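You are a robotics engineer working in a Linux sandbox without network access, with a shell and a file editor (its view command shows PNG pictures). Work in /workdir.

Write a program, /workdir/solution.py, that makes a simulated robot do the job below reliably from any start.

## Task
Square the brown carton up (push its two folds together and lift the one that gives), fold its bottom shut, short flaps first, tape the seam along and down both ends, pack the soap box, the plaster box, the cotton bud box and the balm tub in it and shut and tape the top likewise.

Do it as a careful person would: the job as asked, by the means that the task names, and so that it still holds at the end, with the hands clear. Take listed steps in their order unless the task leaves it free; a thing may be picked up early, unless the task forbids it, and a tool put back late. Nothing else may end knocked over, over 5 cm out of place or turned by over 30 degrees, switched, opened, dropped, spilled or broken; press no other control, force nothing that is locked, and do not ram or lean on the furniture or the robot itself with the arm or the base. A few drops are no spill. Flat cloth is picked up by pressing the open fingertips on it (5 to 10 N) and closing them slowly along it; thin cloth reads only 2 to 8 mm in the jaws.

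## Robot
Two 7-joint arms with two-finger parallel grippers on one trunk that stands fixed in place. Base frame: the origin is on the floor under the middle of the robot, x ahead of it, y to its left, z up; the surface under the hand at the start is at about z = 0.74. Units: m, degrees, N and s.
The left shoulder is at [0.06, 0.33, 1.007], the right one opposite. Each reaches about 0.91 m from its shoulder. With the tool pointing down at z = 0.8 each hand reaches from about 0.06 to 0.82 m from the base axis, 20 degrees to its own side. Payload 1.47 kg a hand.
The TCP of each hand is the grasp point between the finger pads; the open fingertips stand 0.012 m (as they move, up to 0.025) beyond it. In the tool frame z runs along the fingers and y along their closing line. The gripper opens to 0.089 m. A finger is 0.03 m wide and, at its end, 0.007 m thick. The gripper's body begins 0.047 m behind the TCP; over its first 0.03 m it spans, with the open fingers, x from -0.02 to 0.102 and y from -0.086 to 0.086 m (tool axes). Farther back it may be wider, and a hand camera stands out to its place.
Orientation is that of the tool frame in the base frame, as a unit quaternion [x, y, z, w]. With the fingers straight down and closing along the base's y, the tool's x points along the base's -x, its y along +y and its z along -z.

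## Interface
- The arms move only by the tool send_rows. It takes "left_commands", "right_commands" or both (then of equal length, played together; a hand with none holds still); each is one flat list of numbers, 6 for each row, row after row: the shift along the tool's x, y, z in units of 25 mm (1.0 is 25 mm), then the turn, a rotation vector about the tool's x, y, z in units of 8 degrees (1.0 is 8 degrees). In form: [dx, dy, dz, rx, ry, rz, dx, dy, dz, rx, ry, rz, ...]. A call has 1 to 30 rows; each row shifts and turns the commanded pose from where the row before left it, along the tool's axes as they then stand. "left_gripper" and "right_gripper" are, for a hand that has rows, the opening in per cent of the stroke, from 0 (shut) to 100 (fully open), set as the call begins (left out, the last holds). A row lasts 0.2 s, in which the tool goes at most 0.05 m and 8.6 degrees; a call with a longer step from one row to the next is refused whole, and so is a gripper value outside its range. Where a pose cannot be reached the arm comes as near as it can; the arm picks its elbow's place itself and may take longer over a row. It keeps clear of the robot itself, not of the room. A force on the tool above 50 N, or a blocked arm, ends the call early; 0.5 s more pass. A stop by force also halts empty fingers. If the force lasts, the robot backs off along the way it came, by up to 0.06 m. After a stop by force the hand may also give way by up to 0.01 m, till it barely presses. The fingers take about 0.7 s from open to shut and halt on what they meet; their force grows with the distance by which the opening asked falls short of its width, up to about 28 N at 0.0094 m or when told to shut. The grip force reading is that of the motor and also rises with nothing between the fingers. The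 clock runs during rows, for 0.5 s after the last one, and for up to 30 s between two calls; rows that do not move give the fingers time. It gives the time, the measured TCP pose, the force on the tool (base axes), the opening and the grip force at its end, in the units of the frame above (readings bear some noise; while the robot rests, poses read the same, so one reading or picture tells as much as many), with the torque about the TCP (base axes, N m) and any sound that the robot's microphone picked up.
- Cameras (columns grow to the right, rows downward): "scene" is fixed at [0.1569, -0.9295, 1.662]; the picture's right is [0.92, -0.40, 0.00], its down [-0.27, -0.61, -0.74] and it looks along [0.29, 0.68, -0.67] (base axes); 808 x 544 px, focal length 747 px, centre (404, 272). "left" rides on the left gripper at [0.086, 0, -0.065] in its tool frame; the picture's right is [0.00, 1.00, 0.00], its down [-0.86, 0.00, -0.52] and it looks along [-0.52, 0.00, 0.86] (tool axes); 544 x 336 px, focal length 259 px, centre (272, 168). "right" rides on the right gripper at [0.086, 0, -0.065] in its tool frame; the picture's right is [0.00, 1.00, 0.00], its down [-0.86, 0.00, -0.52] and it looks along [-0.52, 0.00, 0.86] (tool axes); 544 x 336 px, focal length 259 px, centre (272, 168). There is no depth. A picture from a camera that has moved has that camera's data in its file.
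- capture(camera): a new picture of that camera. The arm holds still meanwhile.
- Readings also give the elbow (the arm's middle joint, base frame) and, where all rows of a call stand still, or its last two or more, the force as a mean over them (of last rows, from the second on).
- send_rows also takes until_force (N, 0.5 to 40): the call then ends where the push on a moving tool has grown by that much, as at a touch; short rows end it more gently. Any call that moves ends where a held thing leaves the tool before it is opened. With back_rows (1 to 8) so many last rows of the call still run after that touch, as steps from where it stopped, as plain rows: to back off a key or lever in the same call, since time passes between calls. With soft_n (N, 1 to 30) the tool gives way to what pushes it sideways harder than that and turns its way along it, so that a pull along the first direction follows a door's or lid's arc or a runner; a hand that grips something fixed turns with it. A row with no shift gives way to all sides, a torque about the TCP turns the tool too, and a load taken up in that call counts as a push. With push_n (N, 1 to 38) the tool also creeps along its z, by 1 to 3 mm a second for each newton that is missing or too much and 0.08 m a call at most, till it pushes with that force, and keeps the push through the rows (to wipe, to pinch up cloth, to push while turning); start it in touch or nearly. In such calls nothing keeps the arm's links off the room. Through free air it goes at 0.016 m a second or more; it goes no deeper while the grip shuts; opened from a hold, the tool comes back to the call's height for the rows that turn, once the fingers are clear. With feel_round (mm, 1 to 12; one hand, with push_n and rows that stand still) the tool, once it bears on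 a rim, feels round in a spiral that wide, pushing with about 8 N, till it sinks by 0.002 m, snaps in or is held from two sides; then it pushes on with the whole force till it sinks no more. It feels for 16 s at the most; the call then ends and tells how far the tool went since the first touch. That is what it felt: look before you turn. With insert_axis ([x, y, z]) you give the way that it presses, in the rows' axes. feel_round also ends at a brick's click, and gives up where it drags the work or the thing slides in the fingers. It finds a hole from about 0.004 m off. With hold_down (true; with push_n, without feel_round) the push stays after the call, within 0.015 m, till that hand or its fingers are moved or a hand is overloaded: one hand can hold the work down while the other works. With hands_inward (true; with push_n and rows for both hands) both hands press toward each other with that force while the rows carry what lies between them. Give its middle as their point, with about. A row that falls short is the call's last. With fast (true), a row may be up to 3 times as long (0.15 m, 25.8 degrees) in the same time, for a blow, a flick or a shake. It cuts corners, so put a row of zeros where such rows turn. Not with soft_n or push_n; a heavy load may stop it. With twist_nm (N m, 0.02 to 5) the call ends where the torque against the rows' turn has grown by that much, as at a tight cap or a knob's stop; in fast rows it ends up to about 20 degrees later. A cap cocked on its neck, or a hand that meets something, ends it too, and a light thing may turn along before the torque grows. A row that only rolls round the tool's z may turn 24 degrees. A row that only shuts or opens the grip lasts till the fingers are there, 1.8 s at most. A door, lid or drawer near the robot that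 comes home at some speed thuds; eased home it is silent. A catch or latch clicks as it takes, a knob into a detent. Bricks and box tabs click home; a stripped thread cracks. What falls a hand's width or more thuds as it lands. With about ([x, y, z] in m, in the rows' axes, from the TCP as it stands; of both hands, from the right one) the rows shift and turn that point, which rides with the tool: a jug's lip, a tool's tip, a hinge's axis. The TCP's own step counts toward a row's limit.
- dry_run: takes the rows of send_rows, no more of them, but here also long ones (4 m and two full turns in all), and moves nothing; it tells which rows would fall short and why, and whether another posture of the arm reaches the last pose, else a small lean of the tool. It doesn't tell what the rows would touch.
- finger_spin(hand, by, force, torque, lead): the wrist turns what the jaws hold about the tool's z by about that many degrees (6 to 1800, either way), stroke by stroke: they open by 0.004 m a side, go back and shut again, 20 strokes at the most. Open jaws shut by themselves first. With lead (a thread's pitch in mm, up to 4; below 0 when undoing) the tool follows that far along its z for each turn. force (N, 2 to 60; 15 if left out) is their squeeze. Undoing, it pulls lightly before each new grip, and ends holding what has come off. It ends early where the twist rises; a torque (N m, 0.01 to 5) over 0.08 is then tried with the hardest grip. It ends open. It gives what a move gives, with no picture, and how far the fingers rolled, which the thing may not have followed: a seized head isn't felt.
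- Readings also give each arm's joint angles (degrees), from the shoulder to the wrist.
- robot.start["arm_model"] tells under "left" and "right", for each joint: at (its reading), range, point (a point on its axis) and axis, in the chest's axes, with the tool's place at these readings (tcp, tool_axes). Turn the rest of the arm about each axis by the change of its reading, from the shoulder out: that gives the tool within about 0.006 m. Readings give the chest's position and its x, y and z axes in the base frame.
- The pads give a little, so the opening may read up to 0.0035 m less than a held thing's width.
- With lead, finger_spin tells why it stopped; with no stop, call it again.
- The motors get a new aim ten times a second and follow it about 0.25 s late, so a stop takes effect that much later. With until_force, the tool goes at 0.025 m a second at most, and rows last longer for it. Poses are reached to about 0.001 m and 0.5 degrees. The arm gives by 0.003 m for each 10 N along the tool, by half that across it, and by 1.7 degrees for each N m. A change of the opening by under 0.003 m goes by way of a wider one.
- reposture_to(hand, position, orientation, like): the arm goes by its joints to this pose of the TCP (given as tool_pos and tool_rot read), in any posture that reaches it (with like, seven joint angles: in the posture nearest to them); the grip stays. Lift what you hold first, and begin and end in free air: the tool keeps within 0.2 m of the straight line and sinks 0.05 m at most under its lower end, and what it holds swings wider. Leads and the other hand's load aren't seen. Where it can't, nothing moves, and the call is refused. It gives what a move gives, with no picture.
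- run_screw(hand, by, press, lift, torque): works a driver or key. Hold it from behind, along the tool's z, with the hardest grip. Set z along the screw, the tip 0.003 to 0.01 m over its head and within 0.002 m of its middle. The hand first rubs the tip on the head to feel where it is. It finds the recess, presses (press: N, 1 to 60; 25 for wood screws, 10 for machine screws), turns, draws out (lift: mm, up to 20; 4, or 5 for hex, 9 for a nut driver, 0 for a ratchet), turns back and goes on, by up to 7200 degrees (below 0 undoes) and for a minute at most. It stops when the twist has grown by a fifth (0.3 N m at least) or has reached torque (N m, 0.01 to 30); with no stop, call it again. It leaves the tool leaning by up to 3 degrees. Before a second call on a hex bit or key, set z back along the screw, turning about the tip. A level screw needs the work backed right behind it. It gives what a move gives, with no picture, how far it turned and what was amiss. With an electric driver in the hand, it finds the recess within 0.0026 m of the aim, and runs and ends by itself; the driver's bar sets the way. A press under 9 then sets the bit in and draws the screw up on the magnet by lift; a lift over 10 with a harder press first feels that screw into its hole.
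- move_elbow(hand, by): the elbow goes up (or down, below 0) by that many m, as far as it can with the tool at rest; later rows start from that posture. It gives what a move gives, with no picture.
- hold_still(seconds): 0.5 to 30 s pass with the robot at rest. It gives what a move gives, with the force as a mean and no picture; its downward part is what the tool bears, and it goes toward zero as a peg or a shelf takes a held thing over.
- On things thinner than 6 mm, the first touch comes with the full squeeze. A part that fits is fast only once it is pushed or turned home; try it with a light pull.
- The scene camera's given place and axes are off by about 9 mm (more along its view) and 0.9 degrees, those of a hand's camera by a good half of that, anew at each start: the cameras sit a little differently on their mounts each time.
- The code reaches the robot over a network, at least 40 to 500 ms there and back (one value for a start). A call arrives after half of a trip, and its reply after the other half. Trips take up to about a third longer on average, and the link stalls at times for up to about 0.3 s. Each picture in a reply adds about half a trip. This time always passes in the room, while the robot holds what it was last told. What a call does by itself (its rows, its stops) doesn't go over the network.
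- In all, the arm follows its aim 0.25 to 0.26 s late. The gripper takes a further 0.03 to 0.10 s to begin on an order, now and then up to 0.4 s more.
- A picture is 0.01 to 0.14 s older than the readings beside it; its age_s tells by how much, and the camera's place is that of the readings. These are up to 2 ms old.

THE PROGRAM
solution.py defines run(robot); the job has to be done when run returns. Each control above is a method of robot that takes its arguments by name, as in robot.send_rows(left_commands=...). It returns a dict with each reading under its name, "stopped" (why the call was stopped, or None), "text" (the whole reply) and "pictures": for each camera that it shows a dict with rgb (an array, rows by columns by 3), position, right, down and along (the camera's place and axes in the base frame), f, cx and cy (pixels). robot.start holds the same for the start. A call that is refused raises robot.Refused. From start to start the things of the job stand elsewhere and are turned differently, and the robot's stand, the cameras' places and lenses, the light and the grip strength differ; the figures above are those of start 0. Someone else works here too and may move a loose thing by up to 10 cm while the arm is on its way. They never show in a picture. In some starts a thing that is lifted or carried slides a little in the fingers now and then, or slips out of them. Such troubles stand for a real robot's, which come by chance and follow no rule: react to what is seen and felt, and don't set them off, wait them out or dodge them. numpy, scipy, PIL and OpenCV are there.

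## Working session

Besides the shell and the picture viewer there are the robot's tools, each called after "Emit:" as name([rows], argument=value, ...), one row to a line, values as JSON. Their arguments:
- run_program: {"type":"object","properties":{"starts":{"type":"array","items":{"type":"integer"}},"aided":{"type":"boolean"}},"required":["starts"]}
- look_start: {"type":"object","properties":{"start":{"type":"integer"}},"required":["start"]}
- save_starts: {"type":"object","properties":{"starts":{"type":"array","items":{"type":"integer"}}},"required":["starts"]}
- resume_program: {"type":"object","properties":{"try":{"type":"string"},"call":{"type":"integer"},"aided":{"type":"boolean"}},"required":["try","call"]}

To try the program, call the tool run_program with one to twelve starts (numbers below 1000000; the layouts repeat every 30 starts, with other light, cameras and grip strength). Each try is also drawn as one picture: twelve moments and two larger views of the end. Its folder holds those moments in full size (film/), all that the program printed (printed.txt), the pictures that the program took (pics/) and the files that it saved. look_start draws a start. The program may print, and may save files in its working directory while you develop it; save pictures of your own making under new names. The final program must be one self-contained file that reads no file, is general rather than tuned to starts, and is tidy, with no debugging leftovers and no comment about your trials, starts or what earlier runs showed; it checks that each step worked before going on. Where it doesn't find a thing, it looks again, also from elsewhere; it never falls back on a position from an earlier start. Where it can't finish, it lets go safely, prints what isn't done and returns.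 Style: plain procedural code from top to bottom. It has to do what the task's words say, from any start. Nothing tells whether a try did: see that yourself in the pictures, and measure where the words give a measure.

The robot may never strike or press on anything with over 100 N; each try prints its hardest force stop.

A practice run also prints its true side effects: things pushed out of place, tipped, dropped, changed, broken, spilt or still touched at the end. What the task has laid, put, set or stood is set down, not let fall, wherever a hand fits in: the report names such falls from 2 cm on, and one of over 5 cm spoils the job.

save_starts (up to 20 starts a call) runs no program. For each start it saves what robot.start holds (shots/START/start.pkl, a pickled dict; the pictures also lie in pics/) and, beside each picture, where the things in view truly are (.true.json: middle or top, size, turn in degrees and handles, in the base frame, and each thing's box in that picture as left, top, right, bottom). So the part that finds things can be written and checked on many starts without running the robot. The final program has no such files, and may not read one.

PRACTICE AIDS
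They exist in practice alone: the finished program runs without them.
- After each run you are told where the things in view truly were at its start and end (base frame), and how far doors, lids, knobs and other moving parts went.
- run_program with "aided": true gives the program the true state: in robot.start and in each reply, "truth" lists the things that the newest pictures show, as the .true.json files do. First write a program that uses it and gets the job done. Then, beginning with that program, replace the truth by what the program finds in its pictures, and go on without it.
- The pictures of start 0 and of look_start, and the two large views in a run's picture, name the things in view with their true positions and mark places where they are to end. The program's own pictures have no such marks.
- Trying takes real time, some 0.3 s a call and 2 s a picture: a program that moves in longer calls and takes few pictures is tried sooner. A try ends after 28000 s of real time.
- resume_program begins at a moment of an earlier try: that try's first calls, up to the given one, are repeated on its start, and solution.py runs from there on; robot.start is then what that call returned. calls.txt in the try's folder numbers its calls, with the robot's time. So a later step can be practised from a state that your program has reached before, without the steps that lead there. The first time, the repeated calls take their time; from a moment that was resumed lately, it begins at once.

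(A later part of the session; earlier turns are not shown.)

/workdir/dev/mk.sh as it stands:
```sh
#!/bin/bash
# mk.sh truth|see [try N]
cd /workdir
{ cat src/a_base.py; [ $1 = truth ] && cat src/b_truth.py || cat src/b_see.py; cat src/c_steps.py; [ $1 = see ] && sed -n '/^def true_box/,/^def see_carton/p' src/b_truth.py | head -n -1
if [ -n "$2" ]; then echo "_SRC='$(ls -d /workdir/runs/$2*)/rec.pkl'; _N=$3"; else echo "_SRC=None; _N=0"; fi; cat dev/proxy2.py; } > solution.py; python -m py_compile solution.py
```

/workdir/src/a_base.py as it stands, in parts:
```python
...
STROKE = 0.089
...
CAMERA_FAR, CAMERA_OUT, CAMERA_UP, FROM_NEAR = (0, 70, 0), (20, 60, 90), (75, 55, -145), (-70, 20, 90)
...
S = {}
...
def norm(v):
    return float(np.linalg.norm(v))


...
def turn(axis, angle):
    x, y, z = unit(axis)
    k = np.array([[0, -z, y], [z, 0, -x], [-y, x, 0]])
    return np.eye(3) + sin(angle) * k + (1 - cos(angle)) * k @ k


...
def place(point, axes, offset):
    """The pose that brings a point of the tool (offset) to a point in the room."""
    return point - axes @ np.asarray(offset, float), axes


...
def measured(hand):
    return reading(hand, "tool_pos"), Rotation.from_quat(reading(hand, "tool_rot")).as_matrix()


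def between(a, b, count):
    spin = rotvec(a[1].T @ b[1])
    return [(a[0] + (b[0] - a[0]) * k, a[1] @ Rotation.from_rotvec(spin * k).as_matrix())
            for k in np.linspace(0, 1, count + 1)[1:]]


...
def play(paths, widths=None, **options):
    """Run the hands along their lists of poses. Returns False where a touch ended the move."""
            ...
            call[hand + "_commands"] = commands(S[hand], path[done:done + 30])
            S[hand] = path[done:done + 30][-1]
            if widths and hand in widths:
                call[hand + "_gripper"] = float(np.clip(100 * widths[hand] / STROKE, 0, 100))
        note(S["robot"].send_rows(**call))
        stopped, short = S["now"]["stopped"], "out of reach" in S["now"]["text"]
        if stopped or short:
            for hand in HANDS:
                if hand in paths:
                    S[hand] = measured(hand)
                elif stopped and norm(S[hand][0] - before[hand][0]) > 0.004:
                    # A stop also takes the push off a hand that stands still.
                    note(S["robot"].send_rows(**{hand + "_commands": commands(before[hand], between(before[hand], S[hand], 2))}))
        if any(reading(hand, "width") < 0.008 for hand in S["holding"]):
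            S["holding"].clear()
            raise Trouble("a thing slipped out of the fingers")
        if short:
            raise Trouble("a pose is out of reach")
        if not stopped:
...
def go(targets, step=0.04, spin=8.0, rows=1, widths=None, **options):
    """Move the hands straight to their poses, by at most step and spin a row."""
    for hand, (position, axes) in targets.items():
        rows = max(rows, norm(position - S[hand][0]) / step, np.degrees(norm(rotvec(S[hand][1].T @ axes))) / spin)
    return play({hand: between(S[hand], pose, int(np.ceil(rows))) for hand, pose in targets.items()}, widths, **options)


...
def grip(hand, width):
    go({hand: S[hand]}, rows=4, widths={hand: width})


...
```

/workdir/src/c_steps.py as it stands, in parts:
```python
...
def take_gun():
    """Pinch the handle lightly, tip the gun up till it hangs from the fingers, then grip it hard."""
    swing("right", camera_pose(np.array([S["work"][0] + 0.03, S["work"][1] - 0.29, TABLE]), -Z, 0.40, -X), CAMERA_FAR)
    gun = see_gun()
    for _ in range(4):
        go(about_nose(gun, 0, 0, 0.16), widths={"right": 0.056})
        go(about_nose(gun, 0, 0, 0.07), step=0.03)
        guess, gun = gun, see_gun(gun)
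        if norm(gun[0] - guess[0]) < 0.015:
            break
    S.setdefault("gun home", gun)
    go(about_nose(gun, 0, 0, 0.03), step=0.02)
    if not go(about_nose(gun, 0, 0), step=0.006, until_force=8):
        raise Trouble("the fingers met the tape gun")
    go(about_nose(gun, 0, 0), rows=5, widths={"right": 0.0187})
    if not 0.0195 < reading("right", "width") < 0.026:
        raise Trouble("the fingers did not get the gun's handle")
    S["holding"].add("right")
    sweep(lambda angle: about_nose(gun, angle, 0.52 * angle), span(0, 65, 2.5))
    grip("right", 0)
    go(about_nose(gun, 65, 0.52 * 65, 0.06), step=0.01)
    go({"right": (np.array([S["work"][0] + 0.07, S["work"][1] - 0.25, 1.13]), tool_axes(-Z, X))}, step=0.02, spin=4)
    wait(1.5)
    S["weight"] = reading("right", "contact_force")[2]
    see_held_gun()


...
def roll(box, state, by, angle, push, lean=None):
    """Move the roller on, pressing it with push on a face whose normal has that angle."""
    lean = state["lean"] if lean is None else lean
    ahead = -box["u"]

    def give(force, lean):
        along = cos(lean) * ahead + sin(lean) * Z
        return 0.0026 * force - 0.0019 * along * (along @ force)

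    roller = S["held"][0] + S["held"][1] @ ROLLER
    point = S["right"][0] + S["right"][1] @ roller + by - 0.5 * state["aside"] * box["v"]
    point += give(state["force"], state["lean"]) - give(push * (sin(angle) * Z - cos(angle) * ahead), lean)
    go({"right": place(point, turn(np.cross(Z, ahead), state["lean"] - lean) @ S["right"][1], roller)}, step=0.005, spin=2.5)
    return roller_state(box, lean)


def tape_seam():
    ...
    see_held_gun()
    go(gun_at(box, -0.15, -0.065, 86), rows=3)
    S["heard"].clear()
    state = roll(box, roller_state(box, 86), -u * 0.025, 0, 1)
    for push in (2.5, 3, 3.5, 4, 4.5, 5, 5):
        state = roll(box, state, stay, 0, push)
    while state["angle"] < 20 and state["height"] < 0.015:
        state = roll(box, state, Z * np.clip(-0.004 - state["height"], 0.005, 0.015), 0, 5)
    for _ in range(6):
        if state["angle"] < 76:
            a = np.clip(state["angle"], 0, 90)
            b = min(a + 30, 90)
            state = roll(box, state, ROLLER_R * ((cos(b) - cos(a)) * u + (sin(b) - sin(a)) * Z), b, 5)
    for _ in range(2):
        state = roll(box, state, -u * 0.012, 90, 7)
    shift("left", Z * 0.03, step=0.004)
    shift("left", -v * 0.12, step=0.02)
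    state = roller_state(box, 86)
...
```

```bash
cd /workdir; wc -l solution.py; cut -c1-190 runs/046_start0/log.txt | sed -n '1,100p'
```

```text
802 solution.py
#1 survey>swing:248 t2 R[459,-82,1023] F[-0,-0,0] w89 q22,-8,13,119,-7,61,-82 B[421,-80,747] y0 W2 ly snan,nan l0,0 soa[374,305,761] y-90 t0 pla[374,215,759] y-90 t0 bud[496,305,763] y-90 t0
#2 survey>swing:248 t4 R[448,-129,1063] F[0,-0,0] w89 q29,-22,4,129,-14,56,-21 B[421,-80,747] y0 W2 ly snan,-0 lnan,0
#3 survey>swing:248 t6 R[430,-170,1090] F[0,0,0] w89 q30,-36,0,139,-20,51,39 tap[455,-399,769] y-4 t0
#4 survey>swing:248 t8 L[449,302,1067] F[0,0,-0] w89 q47,-34,-35,128,-18,70,-101 B[421,-80,747] y0 W2 ly snan,-0 l0,0
#5 survey>swing:248 t10 L[437,276,1088] F[1,-0,-0] w89 q31,-39,-17,137,-14,59,-41 B[421,-80,747] y0 W2 ly snan,-0 lnan,0
#6 survey>swing:248 t12 L[430,260,1090] F[0,-0,-0] w89 q14,-44,0,145,-9,49,18
#7 see_flat_carton>see_carton:286 PIC left
#8 see_flat_carton>see_carton:286 PIC right
#9 approach_carton>swing:248 t13 L[421,130,1000] F[0,0,-0] w89 q24,-15,1,129,10,63,20 B[421,-80,747] y0 W2 ly s0,nan l0,0
#10 approach_carton>swing:248 t15 R[421,-273,1000] F[0,0,-1] w89 q-2,-22,-1,135,21,69,-11 B[421,-80,747] y0 W2 ly s0,-0 lnan,0
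#11 square_up>approach_carton:312 t17 L[420,132,835] F[1,0,-0] w0 R[419,-274,846] F[-1,-0,-0] w30
#12 approach_carton>see_carton:286 PIC left
#13 approach_carton>see_carton:286 PIC right
#14 square_up:352 t18 L[420,129,784] F[1,0,-1] w0 R[420,-271,794] F[-0,-0,0] w30
#15 square_up:353 t20 L[421,131,765] F[-0,1,-0] w0 R[420,-272,775] F[-0,0,0] w30
#16 square_up:355 t23 L[422,114,766] F[-2,25,5] w0 R[422,-254,776] F[-1,-26,1] w34 B[421,-79,747] y0 W2 ly s0,-0 lnan,0
#17 square_up:372 t30 L[421,96,765] F[-1,12,-2] w0 R[425,-204,904] F[-1,-8,12] w31 B[423,-66,811] y1 W63 ly s0,-0 lnan,0
#18 square_up:372 t32 L[422,90,765] F[-2,13,-2] w0 R[424,-171,918] F[-2,-10,13] w31 B[423,-52,818] y1 W81 ly s0,-0 lnan,0
#19 square_up:373 t33 L[423,92,764] F[-1,14,-2] w0 R[424,-155,919] F[-1,-11,12] w32 B[423,-50,819] y0 W85 ly s0,-0 lnan,0
#20 square_up:374 t35 L[420,89,764] F[0,3,-1] w0 R[422,-133,917] F[-2,-3,5] w31 B[421,-56,817] y1 W104 ly s0,-0 lnan,0
#21 square_up:375 t36 L[420,99,769] F[0,-0,-0] w0 R[422,-132,916] F[0,-0,5] w30 B[421,-55,816] y1 W105 ly s0,-0 lnan,0
#22 square_up:376 t38 L[420,121,828] F[0,-0,0] w0 R[422,-132,916] F[0,0,2] w30
#23 square_up:377 t39 L[419,219,950] F[-1,0,-0] w0 R[422,-132,916] F[1,-0,3] w30 B[421,-55,816] y1 W105 ly snan,-0 l0,0
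#24 square_up:378 t40 R[420,-120,917] F[-0,0,2] w30 B[420,-47,816] y0 W106 ly snan,-0 l0,0 STOP row 3 (right hand): the held thing left the tool; the comma
#25 square_up:378 t44 R[421,-31,878] F[0,-3,5] w30 B[421,9,796] y0 W135 ly snan,-0 l0,0
#26 square_up>wait:239 t66 R[422,-30,878] F[0,-1,5] w30 B[421,10,796] y0 W135 ly snan,0 l0,0
#27 square_up:380 t69 R[422,-97,914] F[0,2,5] w30 B[422,-24,815] y0 W108 ly s-0,0 l0,0
#28 square_up:381 t70 R[422,-110,937] F[-0,-0,-0] w30 B[422,-44,819] y0 W93 ly s-0,0 lnan,0
#29 square_up:382 t72 R[420,-209,1038] F[1,0,-0] w30 B[422,-43,819] y0 W93 ly s-0,0 lnan,0
#30 approach_carton>rise:260 t73 L[417,219,1000] F[0,-0,-0] w0
#31 approach_carton>swing:248 t76 L[414,198,996] F[1,-1,0] w0 q1,-20,-2,138,41,70,-63
#32 approach_carton>swing:248 t77 L[421,182,1000] F[-0,0,0] w0 q1,-17,-5,140,54,72,-119
#33 approach_carton>swing:248 t79 R[408,-232,1008] F[-1,0,-1] w30 q1,-17,4,128,18,78,-31
#34 approach_carton>swing:248 t81 R[408,-247,996] F[1,0,1] w30 q-3,-15,-3,132,32,80,-78
#35 approach_carton>swing:248 t82 R[421,-271,1000] F[-0,-1,0] w30 q-8,-13,-11,135,47,82,-125
#36 square_up>approach_carton:312 t84 L[421,181,973] F[0,-0,0] w0 R[421,-270,973] F[-0,-1,-0] w30
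#37 approach_carton>see_carton:286 PIC left
#38 approach_carton>see_carton:286 PIC right
#39 approach_carton>rise:260 t85 L[424,181,1000] F[0,-0,0] w0 R[420,-271,1000] F[0,-1,-1] w30
#40 approach_carton>swing:248 t86 L[422,183,1000] F[1,0,0] w0 q1,-16,-5,140,54,72,-118
#41 approach_carton>swing:248 t87 R[422,-270,1000] F[0,0,1] w30 q-8,-13,-11,135,47,82,-125
#42 quarter_turn>approach_carton:312 t88 L[421,182,972] F[-1,0,-0] w56 R[422,-270,971] F[0,-0,-1] w56
#43 approach_carton>see_carton:286 PIC left
#44 approach_carton>see_carton:286 PIC right
#45 quarter_turn:406 t90 L[424,134,860] F[-1,1,0] w56 R[418,-220,860] F[-0,1,-0] w56
#46 quarter_turn:407 t91 L[422,111,821] F[0,0,0] w56 R[422,-198,821] F[-0,0,0] w56
#47 quarter_turn:409 t93 L[422,96,821] F[-1,10,-0] w57 R[423,-183,820] F[-0,-11,0] w57 B[423,-43,819] y-1 W92 ly s-0,0 l0,0
#48 quarter_turn:414 t95 L[424,95,904] F[-1,12,-0] w57 R[424,-184,907] F[1,-11,-0] w57 B[424,-44,904] y-1 W91 ly s-0,0 l0,0
#49 quarter_turn:415 t99 L[445,3,904] F[-1,12,0] w58 R[443,-275,904] F[1,-11,-1] w56 B[444,-135,902] y-2 W93 bo s-0,0 l0,0
#50 quarter_turn:416 t101 L[443,3,873] F[-0,12,-0] w57 R[443,-275,872] F[-0,-11,0] w56 B[442,-136,872] y-2 W93 bo s-0,0 lnan,0
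#51 quarter_turn:417 t102 L[445,4,866] F[-0,12,2] w57 R[443,-275,866] F[1,-12,2] w57 B[442,-135,866] y-2 W94 bo s-0,0 lnan,0
#52 quarter_turn:418 t103 L[440,7,866] F[1,-0,0] w56 R[442,-276,866] F[0,-0,-1] w56 B[440,-135,866] y-2 W93 bo s-0,0 l0,nan STOP row 4 (left hand): the held thing left the tool; the comman
#53 quarter_turn:418 t104 L[442,11,867] F[0,0,-0] w56 R[441,-282,865] F[-0,-0,-0] w56 B[440,-135,866] y-2 W93 bo s-0,0 lnan,0
#54 quarter_turn:419 t105 L[443,42,896] F[-0,-0,0] w56 R[443,-312,896] F[0,0,-0] w56 B[440,-135,866] y-2 W93 bo s-0,0 l0,0
#55 quarter_turn>approach_carton:312 t108 L[440,91,972] F[-0,0,0] w56 R[441,-363,972] F[0,0,-0] w56
#56 approach_carton>see_carton:286 PIC left
#57 approach_carton>see_carton:286 PIC right
#58 approach_carton>rise:260 t109 L[440,91,1001] F[1,-1,-1] w56 R[440,-363,1000] F[0,-0,0] w56
#59 approach_carton>swing:248 t111 L[433,70,1010] F[-1,-0,-0] w56 q11,-10,6,130,50,64,-56
#60 approach_carton>swing:248 t113 L[432,54,1022] F[-0,1,1] w56 q16,-9,6,123,38,65,1
#61 approach_carton>swing:248 t115 L[436,41,1037] F[-1,-1,-0] w56 q21,-6,6,116,26,66,59
#62 approach_carton>swing:248 t116 L[446,28,1058] F[-0,0,-1] w56 q20,-5,12,110,15,68,116
#63 approach_carton>swing:248 t118 R[435,-343,1008] F[-0,-0,0] w56 q-18,-6,-6,123,36,89,-78
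#64 approach_carton>swing:248 t120 R[433,-327,1019] F[-0,1,0] w56 q-12,-11,-6,123,29,85,-24
#65 approach_carton>swing:248 t122 R[433,-313,1036] F[-0,0,-0] w56 q-9,-16,-2,123,22,82,30
#66 approach_carton>swing:248 t124 R[435,-298,1057] F[-0,1,-0] w56 q-4,-20,-0,124,15,78,84
#67 fold_short_flaps>approach_carton:312 t126 L[446,28,1058] F[1,-0,-0] w0 R[435,-299,1058] F[-0,1,0] w0
#68 approach_carton>see_carton:286 PIC left
#69 approach_carton>see_carton:286 PIC right
#70 shut_and_tape>fold_short_flaps:443 t128 L[445,23,987] F[0,1,0] w0 R[436,-294,989] F[0,0,-1] w0
#71 shut_and_tape>fold_short_flaps:444 t129 L[445,-1,988] F[-0,0,1] w0 R[436,-269,988] F[0,0,0] w0 B[441,-135,866] y-2 W93 bo s1,1 l0,0
#72 shut_and_tape>fold_short_flaps:445 t135 L[442,-68,899] F[0,-2,0] w0 R[438,-203,897] F[-0,3,1] w0 B[441,-133,866] y-1 W89 bo s139,143 l0,0
#73 fold_short_flaps>wait:239 t166 L[442,-68,898] F[0,-2,1] w0 B[441,-133,866] y-1 W89 bo s140,143 l0,0
#74 shut_and_tape>fold_short_flaps:447 t169 L[444,-49,962] F[0,0,1] w0 R[438,-222,961] F[0,-1,-0] w0 B[442,-133,866] y-1 W89 bo s85,87 l0,0
#75 shut_and_tape>fold_short_flaps:448 t171 L[444,-41,1042] F[0,-0,-0] w0 R[437,-229,1042] F[-0,0,0] w0
#76 fold_short_flaps>approach_carton:312 t172 L[447,26,1056] F[-0,1,0] w0 R[435,-300,1058] F[0,1,0] w0
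#77 approach_carton>see_carton:286 PIC left
#78 approach_carton>see_carton:286 PIC right
#79 fold_long_flaps>swing:248 t174 R[547,-256,1091] F[0,0,0] w0 q7,2,-11,98,28,83,82
#80 fold_long_flaps>swing:248 t176 L[315,-63,1096] F[-0,0,1] w0 q62,-27,2,138,-44,37,65
#81 fold_long_flaps>approach_carton:312 t178 L[317,-184,1056] F[0,-1,0] w0 R[546,-207,1059] F[-0,0,-0] w0
#82 approach_carton>see_carton:286 PIC left
#83 approach_carton>see_carton:286 PIC right
#84 shut_and_tape>fold_long_flaps:486 t180 L[316,-184,986] F[-0,0,-0] w0 R[546,-205,989] F[1,-0,0] w0
#85 shut_and_tape>fold_long_flaps:487 t181 L[336,-183,985] F[-1,0,-0] w0 R[527,-206,990] F[2,-0,0] w0 B[439,-134,867] y-2 W89 bo s85,87 l3,3
#86 shut_and_tape>fold_long_flaps:488 t186 L[414,-187,946] F[-2,-1,4] w0 R[466,-205,947] F[2,-2,7] w0 B[432,-135,866] y-4 W91 bo s90,90 l90,90
#87 shut_and_tape>fold_long_flaps:491 t187 L[421,-176,952] F[-1,-1,3] w21 R[466,-205,947] F[2,-3,7] w0 B[432,-134,866] y-4 W90 bo s90,90 l86,90
#88 shut_and_tape>fold_long_flaps:491 t188 L[426,-169,952] F[-1,-1,4] w41 R[466,-205,947] F[1,-1,8] w0 B[432,-134,866] y-4 W90 bo s90,90 l85,90
#89 shut_and_tape>fold_long_flaps:491 t189 L[432,-160,951] F[-1,-1,1] w60 R[465,-205,947] F[1,-2,8] w0 B[432,-134,866] y-4 W90 bo s90,90 l84,90
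#90 shut_and_tape>fold_long_flaps:492 t190 L[436,-161,943] F[-4,6,11] w60 R[466,-205,947] F[4,-1,6] w0 B[433,-134,866] y-4 W90 bo s90,90 l90,90
#91 shut_and_tape>fold_long_flaps:493 t192 L[438,-162,943] F[-2,2,11] w60 R[464,-206,964] F[1,0,0] w0 B[435,-134,866] y-4 W90 bo s90,90 l90,90
#92 shut_and_tape>fold_long_flaps:494 t193 L[438,-162,943] F[-2,2,10] w60 R[462,-294,1052] F[0,-0,-1] w0
#93 fold_long_flaps>see_carton:286 PIC right
#94 take_gun>swing:248 t195 L[438,-162,943] F[-1,2,10] w61 R[452,-360,1042] F[0,0,-1] w0 q-7,-28,-6,136,20,59,24 B[436,-134,866] y-4 W90 bo s90,90 l90,90
#95 take_gun>swing:248 t197 L[438,-162,943] F[-0,2,10] w61 R[430,-425,1040] F[1,0,0] w0 q-20,-41,1,151,16,41,-28
#96 take_gun>see_gun:291 PIC right
#97 take_gun>see_gun:291 PIC scene
#98 shut_and_tape>take_gun:514 t198 L[438,-162,943] F[-2,2,11] w61 R[360,-409,948] F[-0,1,0] w56
#99 shut_and_tape>take_gun:515 t200 L[438,-162,943] F[-0,2,9] w61 R[358,-412,860] F[1,0,-0] w56
#100 take_gun>see_gun:291 PIC right
```

View /workdir/runs/046_start0/film.png

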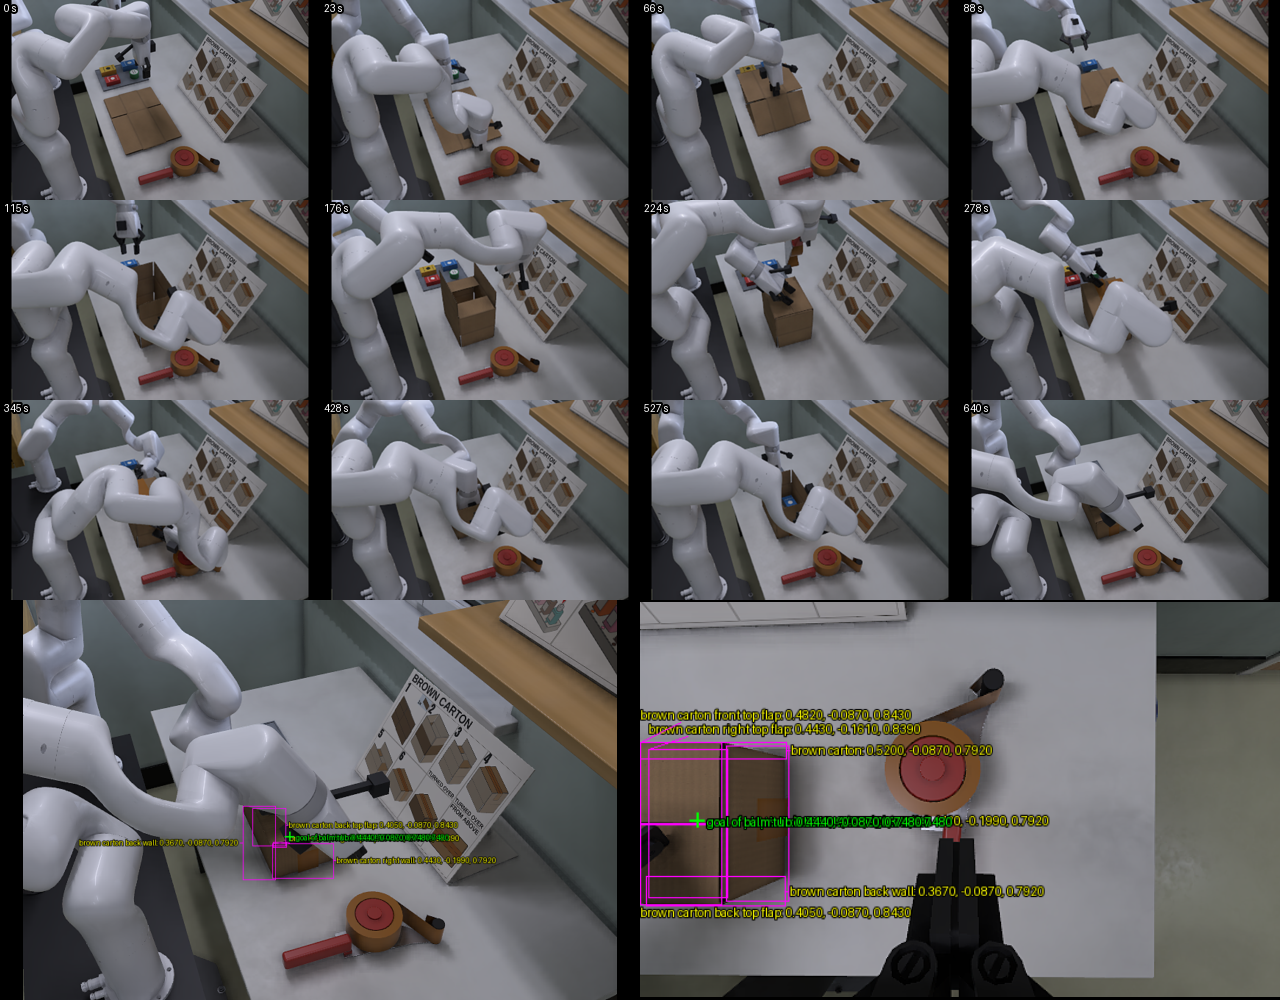

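```bash
cd /workdir; sed -n '101,500p' runs/046_start0/log.txt | grep -v "swing:\|PIC\|rise:" | sed 's/shut_and_tape>//; s/ s-\?[0-9na]*,-\?[0-9na]* l[-0-9na,]*//' | cut -c1-170 | awk '/^      b/{printf " |%s",substr($0,6); next}{printf "\n%s",$0}' | sed 's/tape_seam>//' | cut -c1-180 | head -210
```

```text
#101 take_gun:520 t201 L[438,-162,943] F[-2,2,10] w61 R[360,-411,819] F[-0,0,1] w56
#102 take_gun:521 t203 L[438,-162,943] F[-1,2,10] w61 R[358,-412,788] F[-1,-1,0] w56 B[435,-134,866] y-4 W90 bo
#103 take_gun:523 t205 L[438,-162,943] F[-2,2,11] w61 R[358,-411,788] F[0,1,-0] w22
#104 take_gun:527 t211 L[438,-162,943] F[-1,2,10] w61 R[508,-423,994] F[0,1,-3] w22 tap[559,-411,885] y-6 t64
#105 take_gun>grip:235 t212 L[438,-162,943] F[-2,2,11] w61 R[508,-423,994] F[1,-0,-3] w22
#106 take_gun:529 t214 L[438,-162,943] F[-0,2,10] w61 R[508,-422,1053] F[-0,-0,-5] w22 tap[559,-409,944] y-5 t65
#107 take_gun:530 t217 L[438,-162,943] F[-2,3,11] w61 R[510,-386,1129] F[-0,1,-3] w22 tap[492,-369,1011] y-175 t98
#108 take_gun>wait:239 t219 L[438,-162,943] F[-1,2,10] w61 R[510,-386,1128] F[-0,0,-4] w22 B[436,-134,866] y-4 W90 bo
#110 tape_seam:602 t221 L[438,-162,943] F[-1,2,10] w61 R[494,-434,1175] F[0,0,-4] w22 B[435,-134,866] y-4 W90 bo tap[500,-345,1093] y85 t90
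#111 tape_seam:602 t224 L[438,-162,943] F[-0,2,11] w61 R[516,-124,1176] F[-1,0,-4] w22 tap[521,-36,1094] y86 t90
#112 tape_seam:602 t226 L[438,-162,943] F[-1,2,10] w61 R[445,-25,1156] F[0,0,-4] w22 tap[447,28,1047] y86 t90
#113 tape_seam:602 t227 L[438,-162,943] F[-1,1,10] w61 R[450,28,1117] F[0,-1,-3] w22 tap[450,54,999] y87 t90
#115 tape_seam:604 t228 L[438,-162,943] F[-1,2,10] w61 R[450,28,1117] F[1,-0,-4] w22 | b86 s-150 h-66 v0 f0.2 a222
#116 roll:593 t230 L[438,-162,943] F[-0,2,11] w61 R[448,2,1118] F[-0,1,-4] w22 | b86 s-128 h-65 v0 f1.7 a-7
#117 roll:593 t231 L[438,-162,943] F[-1,1,11] w61 R[447,0,1118] F[-0,2,-3] w22 | b86 s-126 h-65 v-1 f1.8 a19
#118 roll:593 t232 L[438,-162,943] F[-2,2,9] w61 R[447,-3,1118] F[-1,2,-5] w22 | b86 s-124 h-65 v-1 f2.7 a-22
#119 roll:593 t232 L[438,-162,943] F[-0,1,9] w61 R[448,-6,1116] F[0,5,-4] w22 | b86 s-123 h-67 v0 f3.3 a9
#120 roll:593 t233 L[438,-162,943] F[-1,1,10] w61 R[448,-7,1117] F[-1,3,-5] w22 B[435,-135,866] y-4 W90 bo | b86 s-122 h-66 v1 f3.5 a-14
#121 roll:593 t234 L[438,-163,943] F[1,-1,10] w61 R[448,-9,1117] F[-0,4,-4] w22 | b86 s-122 h-66 v0 f4.0 a4
#122 roll:593 t235 L[438,-163,943] F[0,-1,10] w61 R[448,-11,1117] F[0,5,-3] w22 | b86 s-121 h-66 v0 f4.8 a9
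#123 roll:593 t235 L[438,-163,943] F[0,-1,10] w61 R[447,-12,1118] F[1,5,-4] w22 B[435,-136,866] y-4 W90 bo | b86 s-120 h-66 v0 f4.8 a0
#124 roll:593 t237 L[438,-163,943] F[-0,-2,10] w61 R[447,-13,1134] F[0,4,-4] w22 <rip> | b86 s-120 h-50 v0 f5.2 a-0
#125 roll:593 t238 L[438,-164,943] F[0,-2,9] w61 R[447,-14,1148] F[0,5,-4] w22 <rip> | b86 s-119 h-35 v-0 f5.0 a-1
#126 roll:593 t239 L[438,-164,943] F[-0,-2,9] w61 R[448,-12,1163] F[0,3,-4] w22 <rip> | b86 s-120 h-20 v1 f4.7 a-5
#127 roll:593 t240 L[438,-164,943] F[-0,-2,9] w61 R[448,-13,1178] F[1,5,-4] w22 B[434,-136,866] y-5 W90 bo | b86 s-119 h-5 v1 f4.6 a5
#128 roll:593 t241 L[437,-164,943] F[-1,-2,10] w61 R[447,-14,1185] F[0,3,-1] w22 <rip> | b86 s-116 h2 v2 f5.2 a41
#129 roll:593 t242 L[437,-164,943] F[-0,-2,9] w61 R[446,-15,1188] F[0,2,0] w22 | b86 s-113 h5 v-0 f5.1 a58
#130 roll:593 t243 L[437,-164,943] F[-0,-1,9] w61 R[445,-15,1188] F[2,3,-1] w22 | b86 s-112 h5 v-0 f4.2 a51
#131 roll:593 t244 L[437,-164,943] F[-1,-1,9] w61 R[446,-16,1189] F[1,3,-1] w22 | b86 s-111 h6 v-0 f3.6 a47
#132 roll:593 t244 L[437,-164,943] F[-1,-0,9] w61 R[446,-18,1190] F[0,3,-2] w22 | b86 s-111 h7 v-1 f3.4 a34
#133 roll:593 t245 L[437,-164,943] F[-1,-1,10] w61 R[446,-22,1193] F[-0,3,1] w22 | b86 s-106 h10 v-0 f5.5 a63
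#134 roll:593 t246 L[437,-164,943] F[-1,-2,9] w61 R[445,-22,1194] F[0,0,-1] w22 | b86 s-100 h11 v-0 f2.7 a92
#135 roll:593 t247 L[437,-164,943] F[-1,-1,8] w61 R[444,-34,1194] F[0,1,3] w22 B[435,-136,866] y-4 W90 bo | b86 s-90 h11 v-2 f7.2 a83
#136 roll:593 t248 L[437,-164,943] F[-1,-1,10] w61 R[444,-44,1194] F[-0,1,2] w22 B[434,-136,866] y-5 W90 bo <rip> | b86 s-79 h11 v-1 f5.9 a84
#137 tape_seam:618 t250 L[436,-161,944] F[-1,-0,2] w60 B[434,-136,866] y-4 W90 bo tap[444,-17,1076] y88 t90 STOP row 4 (left hand): the held thing left the tool; the comm
#138 tape_seam:618 t251 L[437,-163,965] F[-1,0,-0] w60 R[444,-44,1194] F[0,-0,-3] w22
#139 tape_seam:619 t253 L[320,-154,964] F[0,0,1] w60 R[444,-44,1194] F[0,-1,-3] w22 | b86 s-79 h11 v-1 f1.1 a100
#140 roll:593 t256 R[440,-100,1192] F[0,1,6] w22 <rip> | b79 s-62 h11 v0 f9.9 a84
#141 roll:593 t258 R[437,-140,1190] F[0,-0,2] w22 <rip> | b74 s-42 h11 v0 f6.5 a84
#142 roll:593 t261 R[433,-185,1183] F[0,0,5] w22 B[434,-136,866] y-5 W90 bo <rip> | b68 s-23 h10 v-0 f9.1 a84
#143 roll:593 t263 R[431,-225,1176] F[-0,2,1] w22 <rip> | b63 s-4 h11 v-2 f4.4 a81
#144 roll:593 t266 R[427,-268,1164] F[-1,1,4] w22 <rip> | b58 s13 h10 v-0 f8.2 a86
#145 roll:593 t268 R[424,-306,1154] F[0,1,1] w22 <rip> | b53 s33 h10 v-2 f5.5 a81
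#146 roll:593 t270 R[422,-350,1136] F[-0,1,2] w22 <rip> | b47 s52 h10 v0 f6.4 a78
#147 roll:593 t273 R[419,-386,1120] F[2,-0,4] w22 <rip> | b42 s70 h9 v1 f7.6 a91
#148 roll:593 t275 R[417,-418,1108] F[-0,1,4] w22 <rip> | b38 s90 h10 v2 f7.4 a84
#149 tape_seam:623 t276 L[318,-62,964] F[0,-1,-0] w60 R[417,-418,1108] F[1,0,3] w22 tap[423,-311,1053] y86 t90
#150 tape_seam:624 t278 L[434,-70,964] F[0,-0,-1] w60 R[417,-418,1108] F[0,1,3] w22 B[434,-137,866] y-5 W90 bo
#151 tape_seam:625 t280 L[436,-72,943] F[-2,2,15] w60 R[417,-418,1108] F[-1,1,4] w22 B[435,-137,866] y-5 W90 bo | b38 s91 h9 v2 f7.3 a86
#152 roll:593 t281 L[436,-72,943] F[-0,2,14] w60 R[415,-419,1111] F[0,-2,1] w22 | b38 s94 h9 v0 f6.1 a94
#153 roll:593 t282 L[436,-72,943] F[-2,3,13] w60 R[414,-423,1112] F[-0,0,-0] w22 <rip> | b38 s99 h9 v-2 f4.1 a83
#154 roll:593 t283 L[437,-72,943] F[-2,3,14] w60 R[415,-428,1110] F[0,1,1] w22 B[435,-137,866] y-4 W90 bo | b38 s103 h9 v-0 f5.1 a77
#155 roll:593 t283 L[437,-72,943] F[0,2,15] w60 R[415,-430,1110] F[1,0,1] w22 | b38 s105 h9 v0 f5.7 a82
#156 roll:593 t284 L[437,-72,943] F[-1,1,14] w60 R[416,-434,1111] F[-1,0,2] w22 | b38 s110 h9 v1 f5.8 a92
#157 roll:593 t285 L[437,-72,943] F[-1,1,13] w60 R[414,-438,1111] F[-1,-2,2] w22 | b38 s114 h9 v0 f6.5 a105
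#158 roll:593 t286 L[437,-72,943] F[-1,2,14] w60 R[414,-443,1109] F[0,-1,-4] w22 B[435,-137,866] y-5 W90 bo | b38 s124 h2 v-1 f1.0 a154
#159 roll:593 t287 L[437,-72,943] F[-2,3,14] w60 R[414,-449,1096] F[1,1,-4] w22 B[435,-137,866] y-4 W90 bo | b38 s127 h-9 v-1 f0.4 a-49
#160 roll:593 t288 L[437,-72,943] F[-0,2,13] w60 R[414,-443,1101] F[0,-2,-3] w22 B[435,-137,866] y-5 W90 bo <rip> | b38 s124 h-7 v-1 f2.8 a175
#161 roll:593 t289 L[437,-72,943] F[-1,2,15] w60 R[415,-440,1104] F[0,-4,-4] w23 | b38 s123 h-6 v-0 f4.3 a179
#162 roll:593 t290 L[437,-72,943] F[-0,3,15] w60 R[415,-440,1092] F[-0,-4,-3] w23 <rip> | b38 s123 h-17 v1 f5.0 a172
#163 roll:593 t291 L[437,-72,943] F[-1,3,14] w60 R[416,-438,1082] F[-0,-5,-4] w23 | b38 s122 h-28 v1 f4.8 a178
#164 roll:593 t292 L[437,-72,943] F[-2,3,14] w60 R[415,-438,1069] F[-0,-4,-4] w23 <rip> | b38 s122 h-41 v1 f4.3 a181
#165 roll:593 t294 L[437,-72,943] F[-1,2,14] w60 R[414,-437,1057] F[0,-5,-3] w23 | b38 s122 h-53 v-0 f5.4 a174
#166 roll:593 t295 L[437,-72,943] F[-0,2,14] w60 R[415,-422,1072] F[0,-4,-4] w23 | b42 s120 h-50 v0 f4.3 a180
#167 roll:593 t297 L[437,-72,943] F[1,2,14] w60 R[416,-407,1084] F[0,-7,-4] w23 <snap> | b46 s120 h-50 v0 f5.7 a167
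#168 roll:593 t298 L[437,-72,943] F[-0,2,14] w60 R[416,-412,1080] F[-1,-2,-6] w23 | b46 s121 h-51 v0 f1.8 a221
#169 tape_seam:641 t299 L[437,-72,943] F[-0,2,14] w60 R[413,-441,1079] F[-0,0,-5] w23 tap[419,-346,1003] y86 t90
#170 tape_seam:642 t301 L[437,-72,943] F[-0,2,15] w60 R[414,-436,1162] F[0,-0,-4] w22 tap[418,-361,1066] y85 t90
#172 tape_seam:644 t303 L[435,-72,948] F[-0,-0,-0] w60 R[414,-436,1162] F[-0,-0,-4] w22 B[434,-137,866] y-5 W90 bo STOP row 5 (left hand): the held thing left the tool; t
#173 tape_seam:644 t304 L[435,-72,963] F[0,-0,-1] w60 R[414,-436,1162] F[-0,0,-4] w22
#174 tape_seam:645 t306 L[414,50,1023] F[0,-0,1] w60 R[414,-436,1162] F[-0,-1,-5] w22
#175 return_gun:545 t308 R[484,-419,1086] F[0,-1,-3] w22 tap[543,-405,980] y-3 t61
#176 return_gun:546 t310 R[486,-419,1019] F[0,0,-3] w22 tap[544,-406,913] y-4 t61
#177 return_gun:547 t312 R[486,-418,987] F[-0,-0,-2] w22 tap[546,-405,882] y-4 t60 STOP row 8 (right hand): the force on the tool changed by as muc
#178 return_gun:548 t317 R[359,-411,801] F[1,-0,-1] w22 tap[466,-401,776] y-4 t3
#179 return_gun:549 t319 R[358,-411,790] F[1,1,-1] w22 tap[465,-401,769] y-4 t0 STOP row 6 (right hand): the force on the tool changed by as muc
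#180 return_gun>grip:235 t321 R[358,-411,789] F[0,0,-1] w56
#181 return_gun:552 t322 R[358,-411,858] F[-0,-0,0] w56
#189 approach_carton:312 t334 L[453,91,972] F[0,-0,0] w60 R[418,-360,972] F[1,-1,-0] w56
#195 quarter_turn>approach_carton:312 t339 L[454,90,972] F[0,0,-0] w56 R[414,-363,971] F[-1,-1,-1] w56
#198 quarter_turn:406 t342 L[449,39,906] F[0,1,-0] w56 R[420,-312,906] F[0,-1,-0] w56
#199 quarter_turn:407 t343 L[449,18,866] F[-0,0,0] w56 R[424,-290,866] F[-0,0,0] w56
#200 quarter_turn:409 t345 L[449,2,867] F[-0,12,2] w57 R[426,-276,866] F[-2,-12,-1] w57 B[436,-137,867] y-5 W90 bo
#201 quarter_turn:414 t346 L[450,2,905] F[1,12,-0] w57 R[425,-276,905] F[-1,-13,-1] w57 B[436,-137,904] y-5 W90 bo
#202 quarter_turn:415 t351 L[420,44,906] F[-0,11,-1] w57 R[421,-235,907] F[-0,-12,-0] w56 B[421,-95,905] y0 W90 ly
#203 quarter_turn:416 t353 L[422,46,826] F[1,11,-1] w56 R[422,-233,829] F[-0,-11,0] w57 B[423,-93,826] y-1 W90 ly
#204 quarter_turn:417 t354 L[422,44,822] F[-1,10,6] w57 R[422,-235,822] F[-1,-12,1] w57 B[423,-95,821] y-1 W90 ly
#205 quarter_turn:418 t356 L[420,48,820] F[1,0,0] w56 R[420,-237,820] F[-0,-0,0] w56 B[420,-94,819] y0 W90 ly STOP row 4 (left hand): the held thing left the tool; the co
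#206 quarter_turn:418 t356 L[420,52,819] F[0,-1,0] w56 R[419,-242,820] F[0,-0,-0] w56
#207 quarter_turn:419 t358 L[418,81,848] F[-0,0,-0] w56 R[419,-272,850] F[0,-0,-1] w56
#208 quarter_turn>approach_carton:312 t359 L[416,132,969] F[-0,-0,1] w56 R[417,-323,973] F[1,-1,1] w56
#214 quarter_turn>approach_carton:312 t363 L[420,132,971] F[0,0,-0] w56 R[421,-321,972] F[0,1,0] w56
#217 quarter_turn:406 t366 L[421,82,889] F[-0,1,-0] w56 R[421,-270,889] F[-1,-0,-0] w56
#218 quarter_turn:407 t368 L[421,60,849] F[-0,0,0] w56 R[421,-248,850] F[-0,-0,-0] w56
#219 quarter_turn:409 t369 L[424,45,849] F[-0,12,2] w56 R[423,-234,849] F[0,-12,1] w57 B[423,-94,819] y0 W90 ly
#220 quarter_turn:414 t371 L[424,45,933] F[-0,13,-0] w57 R[422,-234,934] F[-1,-14,-1] w57 B[422,-94,903] y-1 W90 ly
#221 quarter_turn:415 t376 L[412,54,936] F[-0,14,-1] w57 R[411,-225,937] F[0,-14,-0] w57 B[443,-84,935] y1 W90 up
#222 quarter_turn:416 t379 L[413,53,800] F[1,12,0] w57 R[412,-226,803] F[-1,-13,-2] w57 B[443,-86,800] y1 W90 up
#223 quarter_turn:417 t380 L[412,54,794] F[-0,12,1] w57 R[412,-225,794] F[-0,-11,1] w57 B[443,-85,793] y1 W90 up
#224 quarter_turn:418 t382 L[410,56,794] F[-0,-0,0] w56 R[409,-226,794] F[1,0,-1] w56 B[440,-85,792] y1 W90 up STOP row 4 (left hand): the held thing left the tool; the c
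#225 quarter_turn:418 t382 L[410,61,794] F[1,-0,-0] w56 R[410,-231,794] F[0,-1,-0] w56
#226 quarter_turn:419 t383 L[409,92,824] F[-0,1,0] w56 R[409,-261,824] F[0,-0,0] w56
#227 quarter_turn>approach_carton:312 t385 L[437,144,970] F[0,0,-1] w56 R[440,-314,971] F[0,0,-0] w56
#234 pack>take_good:666 t392 L[373,304,898] F[-0,0,-1] w74 B[440,-85,792] y1 W90 up
#235 pack>take_good:667 t393 L[372,305,837] F[0,-0,-1] w74
#237 pack>take_good:671 t394 L[373,304,820] F[-1,0,-0] w74
#238 pack>take_good:672 t396 L[374,304,778] F[-1,1,-0] w74
#239 take_good>grip:235 t398 L[374,304,778] F[0,-0,1] w52
#240 pack>take_good:677 t399 L[375,305,859] F[1,0,-0] w52 soa[374,305,842] y-90 t0
#241 pack:690 t401 L[333,307,980] F[1,0,-1] w52 soa[333,307,963] y-90 t0
#242 pack:692 t403 L[440,113,999] F[0,0,-1] w52 soa[440,113,981] y-45 t0
#243 pack>approach_carton:312 t406 L[439,-113,985] F[-0,-0,-2] w52 R[445,-312,972] F[1,0,0] w56 soa[439,-113,967] y1 t0
#246 pack:694 t412 L[440,-114,831] F[-0,0,-1] w52 B[440,-85,792] y1 W90 up soa[440,-114,814] y1 t0
#247 pack:696 t414 L[464,-132,824] F[-0,0,-1] w52 B[446,-87,792] y2 W90 up soa[469,-132,808] y1 t16
#248 pack:697 t417 L[464,-133,786] F[1,0,1] w52 soa[469,-133,769] y1 t16 STOP row 12 (left hand): the force on the tool changed by as muc
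#249 pack>grip:235 t420 L[464,-133,784] F[0,1,0] w59 B[447,-88,792] y2 W90 up soa[470,-133,762] y1 t0
#250 pack:699 t422 L[460,-131,819] F[-1,-1,0] w59 B[446,-88,792] y2 W90 up
#251 pack:700 t423 L[426,-125,828] F[1,0,0] w0
#252 pack:702 t426 L[425,-130,778] F[0,0,0] w0
#253 pack:703 t428 L[449,-129,779] F[0,-1,1] w0 soa[489,-133,762] y0 t0
#254 pack:704 t429 L[438,-115,827] F[-1,-0,-1] w0
#255 pack:705 t431 L[437,-114,982] F[-1,-0,-0] w0
#261 pack>take_good:666 t438 L[376,215,900] F[-0,-1,1] w72 B[446,-88,792] y2 W90 up
#262 pack>take_good:667 t440 L[376,214,838] F[-1,-1,1] w72
#264 pack>take_good:671 t440 L[375,214,817] F[0,-0,0] w72
#265 pack>take_good:672 t443 L[373,215,778] F[-0,-0,0] w72
#266 take_good>grip:235 t444 L[374,215,778] F[1,-0,0] w49
#267 pack>take_good:677 t446 L[374,214,859] F[-1,0,-0] w49 pla[374,214,840] y-90 t0
#268 pack:690 t447 L[334,216,979] F[0,1,-1] w49 pla[335,216,960] y-90 t0
#269 pack:692 t450 L[441,116,1001] F[-0,-0,-0] w49 pla[441,116,982] y-45 t0
#270 pack>approach_carton:312 t451 L[443,-113,985] F[1,-1,-0] w49 R[445,-312,972] F[0,-0,-0] w56 pla[443,-113,966] y1 t0
#273 pack:694 t458 L[446,-115,830] F[0,0,1] w49 pla[446,-114,811] y2 t0
#274 pack:696 t460 L[426,-135,823] F[2,0,-0] w49 B[444,-88,792] y2 W90 up pla[420,-135,804] y2 t16
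#275 pack:697 t463 L[427,-135,785] F[0,-2,1] w49 B[444,-89,792] y2 W90 up pla[421,-135,767] y2 t16 STOP row 12 (left hand): the force on the tool changed by as muc
#276 pack>grip:235 t465 L[426,-134,785] F[0,1,0] w55 B[443,-88,792] y2 W90 up soa[493,-133,762] y1 t0 pla[419,-135,760] y2 t0
#277 pack:699 t466 L[425,-134,823] F[-0,-0,-0] w57 B[441,-89,792] y2 W90 up
#278 pack:700 t468 L[446,-129,830] F[1,0,-0] w0
#279 pack:704 t469 L[445,-119,829] F[-0,-1,-1] w0
#280 pack:705 t471 L[447,-116,983] F[1,-0,-1] w0
#287 pack>take_good:666 t479 L[496,305,898] F[0,-0,0] w72 B[441,-89,792] y2 W90 up
#288 pack>take_good:667 t480 L[495,305,837] F[-1,-0,-0] w72
#290 pack>take_good:671 t481 L[496,304,818] F[0,-0,-0] w72
#291 pack>take_good:672 t483 L[497,305,779] F[1,-0,0] w72
#292 take_good>grip:235 t485 L[497,305,779] F[0,0,0] w49
#293 pack>take_good:677 t486 L[496,304,856] F[-0,-0,0] w49 bud[495,304,840] y-90 t0
#294 pack:690 t488 L[457,304,981] F[-0,0,-1] w49 bud[456,304,965] y-90 t0
#295 pack:692 t490 L[441,113,1001] F[0,1,-1] w49 bud[440,113,985] y-135 t0
#296 pack>approach_carton:312 t492 L[443,-60,984] F[0,-1,-0] w49 R[454,-314,972] F[1,-0,-0] w56 bud[443,-59,968] y-178 t0
#299 pack:694 t499 L[441,-60,830] F[-1,0,-0] w49 bud[441,-59,814] y-177 t0
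#300 pack:696 t501 L[461,-40,822] F[-1,-0,0] w49 B[443,-88,792] y2 W90 up bud[466,-39,807] y-177 t16
#301 pack:697 t504 L[463,-39,786] F[0,-1,1] w49 B[443,-87,792] y1 W90 up bud[467,-39,770] y-177 t16 STOP row 12 (left hand): the force on the tool changed by as muc
#302 pack>grip:235 t505 L[463,-39,786] F[-1,1,0] w57 B[445,-86,792] y0 W90 up pla[420,-132,760] y0 t0 bud[468,-38,764] y-178 t0
#303 pack:699 t507 L[461,-41,826] F[-1,1,0] w57
#304 pack:700 t509 L[427,-49,831] F[0,-0,-1] w0
#305 pack:702 t511 L[425,-44,782] F[-0,1,0] w0
#306 pack:703 t513 L[450,-43,781] F[-0,0,-0] w0 bud[488,-38,764] y-177 t0
#307 pack:704 t514 L[438,-58,830] F[1,-0,-0] w0
#308 pack:705 t516 L[439,-58,986] F[0,-0,-0] w0
#313 pack>take_good:666 t521 L[495,215,894] F[1,-0,-1] w74 B[445,-86,792] y0 W90 up
#314 pack>take_good:667 t522 L[496,215,838] F[-1,-0,-0] w74
#316 pack>take_good:671 t523 L[497,215,819] F[0,0,-0] w74
#317 pack>take_good:672 t526 L[496,215,777] F[0,0,-0] w74
#318 take_good>grip:235 t527 L[496,215,777] F[-0,-0,0] w51
#319 pack>take_good:677 t529 L[495,214,857] F[-0,-0,-1] w51 bal[494,214,843] y-90 t0
#320 pack:690 t530 L[456,214,982] F[0,-0,-1] w51 bal[456,214,967] y-90 t0
#321 pack:692 t532 L[442,113,999] F[-1,-0,-1] w51 bal[442,113,985] y-135 t0
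#322 pack>approach_carton:312 t534 L[441,-61,983] F[0,-0,-1] w51 R[450,-316,972] F[-1,0,-0] w56 bal[441,-61,969] y-178 t0
#325 pack:694 t541 L[446,-60,830] F[-1,-0,-1] w51 B[445,-86,792] y0 W90 up bal[446,-59,816] y180 t0
#326 pack:696 t543 L[423,-40,824] F[0,-0,-1] w51 B[445,-85,792] y1 W90 up bud[485,-37,764] y-177 t0 bal[419,-39,809] y175 t16
#327 pack:697 t546 L[424,-40,784] F[0,1,0] w51 B[444,-84,792] y1 W90 up soa[491,-130,762] y0 t0 pla[417,-131,760] y1 t0 bud[489,-37,764] y-177 t0 bal[420,-40,769] y175 t1
#328 pack>grip:235 t548 L[424,-40,784] F[-0,-0,1] w56 B[443,-84,792] y1 W90 up bud[492,-37,764] y-180 t0 bal[420,-40,764] y174 t0
#329 pack:699 t549 L[423,-38,822] F[-0,1,1] w59 B[442,-84,792] y2 W90 up bud[487,-36,764] y-178 t0
#330 pack:700 t551 L[445,-46,828] F[-1,0,1] w0
#331 pack:704 t552 L[446,-55,828] F[0,-0,0] w0 B[440,-84,792] y2 W90 up
#332 pack:705 t554 L[444,-59,986] F[-1,0,1] w0 B[440,-84,792] y2 W90 up
#342 fold_short_flaps>approach_carton:312 t569 L[445,78,983] F[0,1,-0] w0 R[446,-250,983] F[-0,0,0] w0
#345 fold_short_flaps:443 t570 L[435,74,914] F[1,1,0] w0 R[447,-244,913] F[0,-1,0] w0
#346 fold_short_flaps:444 t572 L[435,49,915] F[-1,0,1] w0 R[445,-220,915] F[0,1,-0] w0 B[440,-84,792] y2 W90 up
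#347 fold_short_flaps:445 t577 L[439,-20,827] F[0,-2,1] w0 R[442,-149,827] F[1,2,0] w0 B[441,-84,792] y1 W90 up
#348 fold_short_flaps>wait:239 t608 L[439,-20,826] F[0,-2,0] w0 R[442,-149,827] F[1,3,1] w0 B[441,-84,792] y1 W90 up
#349 fold_short_flaps:447 t611 L[435,1,886] F[-1,-0,-1] w0 R[444,-171,887] F[-1,1,0] w0 B[441,-84,792] y1 W90 up
#350 fold_short_flaps:448 t613 L[437,11,968] F[-0,-0,-0] w0 R[444,-180,967] F[-1,0,-0] w0
#351 fold_short_flaps>approach_carton:312 t614 L[436,79,984] F[0,-1,0] w0 R[447,-250,984] F[-0,-0,1] w0
#358 fold_long_flaps>approach_carton:312 t621 L[316,-138,980] F[0,0,-0] w0 R[548,-152,987] F[-1,0,0] w0
#361 fold_long_flaps:486 t623 L[315,-138,912] F[0,-0,0] w0 R[549,-152,918] F[-0,-1,-0] w0
#362 fold_long_flaps:487 t624 L[336,-138,910] F[-1,-0,1] w0 R[528,-153,917] F[2,-0,-0] w0 B[441,-84,792] y1 W90 up
#363 fold_long_flaps:488 t628 L[415,-138,872] F[-3,-2,4] w0 R[468,-155,873] F[2,-1,4] w0 B[441,-87,792] y1 W90 up bud[489,-39,764] y-179 t0
#364 fold_long_flaps:491 t629 L[421,-127,878] F[-2,-1,3] w20 R[468,-155,873] F[2,-1,5] w0 B[443,-86,792] y1 W90 up
#365 fold_long_flaps:491 t630 L[427,-119,878] F[-1,-2,3] w41 R[468,-155,873] F[3,-0,5] w0 B[443,-86,792] y1 W90 up
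#366 fold_long_flaps:491 t631 L[432,-110,876] F[-1,-2,4] w60 R[468,-154,873] F[2,-1,4] w0 B[442,-86,792] y1 W90 up
#367 fold_long_flaps:492 t633 L[436,-113,869] F[-6,5,16] w62 R[467,-154,873] F[2,-1,3] w0 B[442,-86,792] y1 W90 up
#368 fold_long_flaps:493 t634 L[436,-113,869] F[-4,4,15] w61 R[467,-155,889] F[-1,-0,0] w0 B[443,-86,792] y1 W90 up
#369 fold_long_flaps:494 t636 L[437,-113,869] F[-5,4,16] w61 R[469,-244,979] F[-0,1,0] w0 soa[492,-133,762] y0 t0
un
    gun = see_gun()
  File "solution.py", line 291, in see_gun
    g=photos(['right']).get('red tape gun') or photos(['scene'])['red tape gun']; return np.array(g['centre']),turn(Z,g['yaw'])
                                               ~~~~~~~~~~~~~~~~~^^^^^^^^^^^^^^^^
KeyError: 'red tape gun'
```

```bash
cd /workdir; python - <<'E'
import re
def sub(f,a,b,n=1):
    s=open(f).read(); assert s.count(a)>=1,a; open(f,'w').write(s.replace(a,b) if n==0 else s.replace(a,b,n))
sub('src/a_base.py','''                if hand in paths:
                    S[hand] = measured(hand)
                elif stopped and norm(S[hand][0] - before[hand][0]) > 0.004:''','''                if hand in paths:
                    S[hand] = measured(hand)
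                elif stopped and "measured one" in stopped:''')
sub('src/c_steps.py','''-Z, 0.40, -X), CAMERA_FAR)
''','''-Z, 0.40, -X), CAMERA_FAR)
    grip("right", STROKE)
''')
sub('src/c_steps.py','0.0026 * force - 0.0019 * along','0.0026 * force - 0.0021 * along')
sub('src/c_steps.py','''    go({"right": place(point, turn(np.cross(Z, ahead), state["lean"] - lean) @ S["right"][1], roller)}, step=0.005, spin=2.5)
''','''    pose = place(point, turn(np.cross(Z, ahead), state["lean"] - lean) @ S["right"][1], roller)
    rows = int(max(norm(pose[0] - S["right"][0]) / 0.006, abs(lean - state["lean"]) / 2.5)) + 1
    play({"right": between(S["right"], pose, rows) + [pose] * 3})
''')
sub('src/c_steps.py','''    for _ in range(6):
        if state["angle"] < 76''','''    for _ in range(10):
        if state["angle"] < 76''')
E
dev/mk.sh truth
```

```text
(no output)
```

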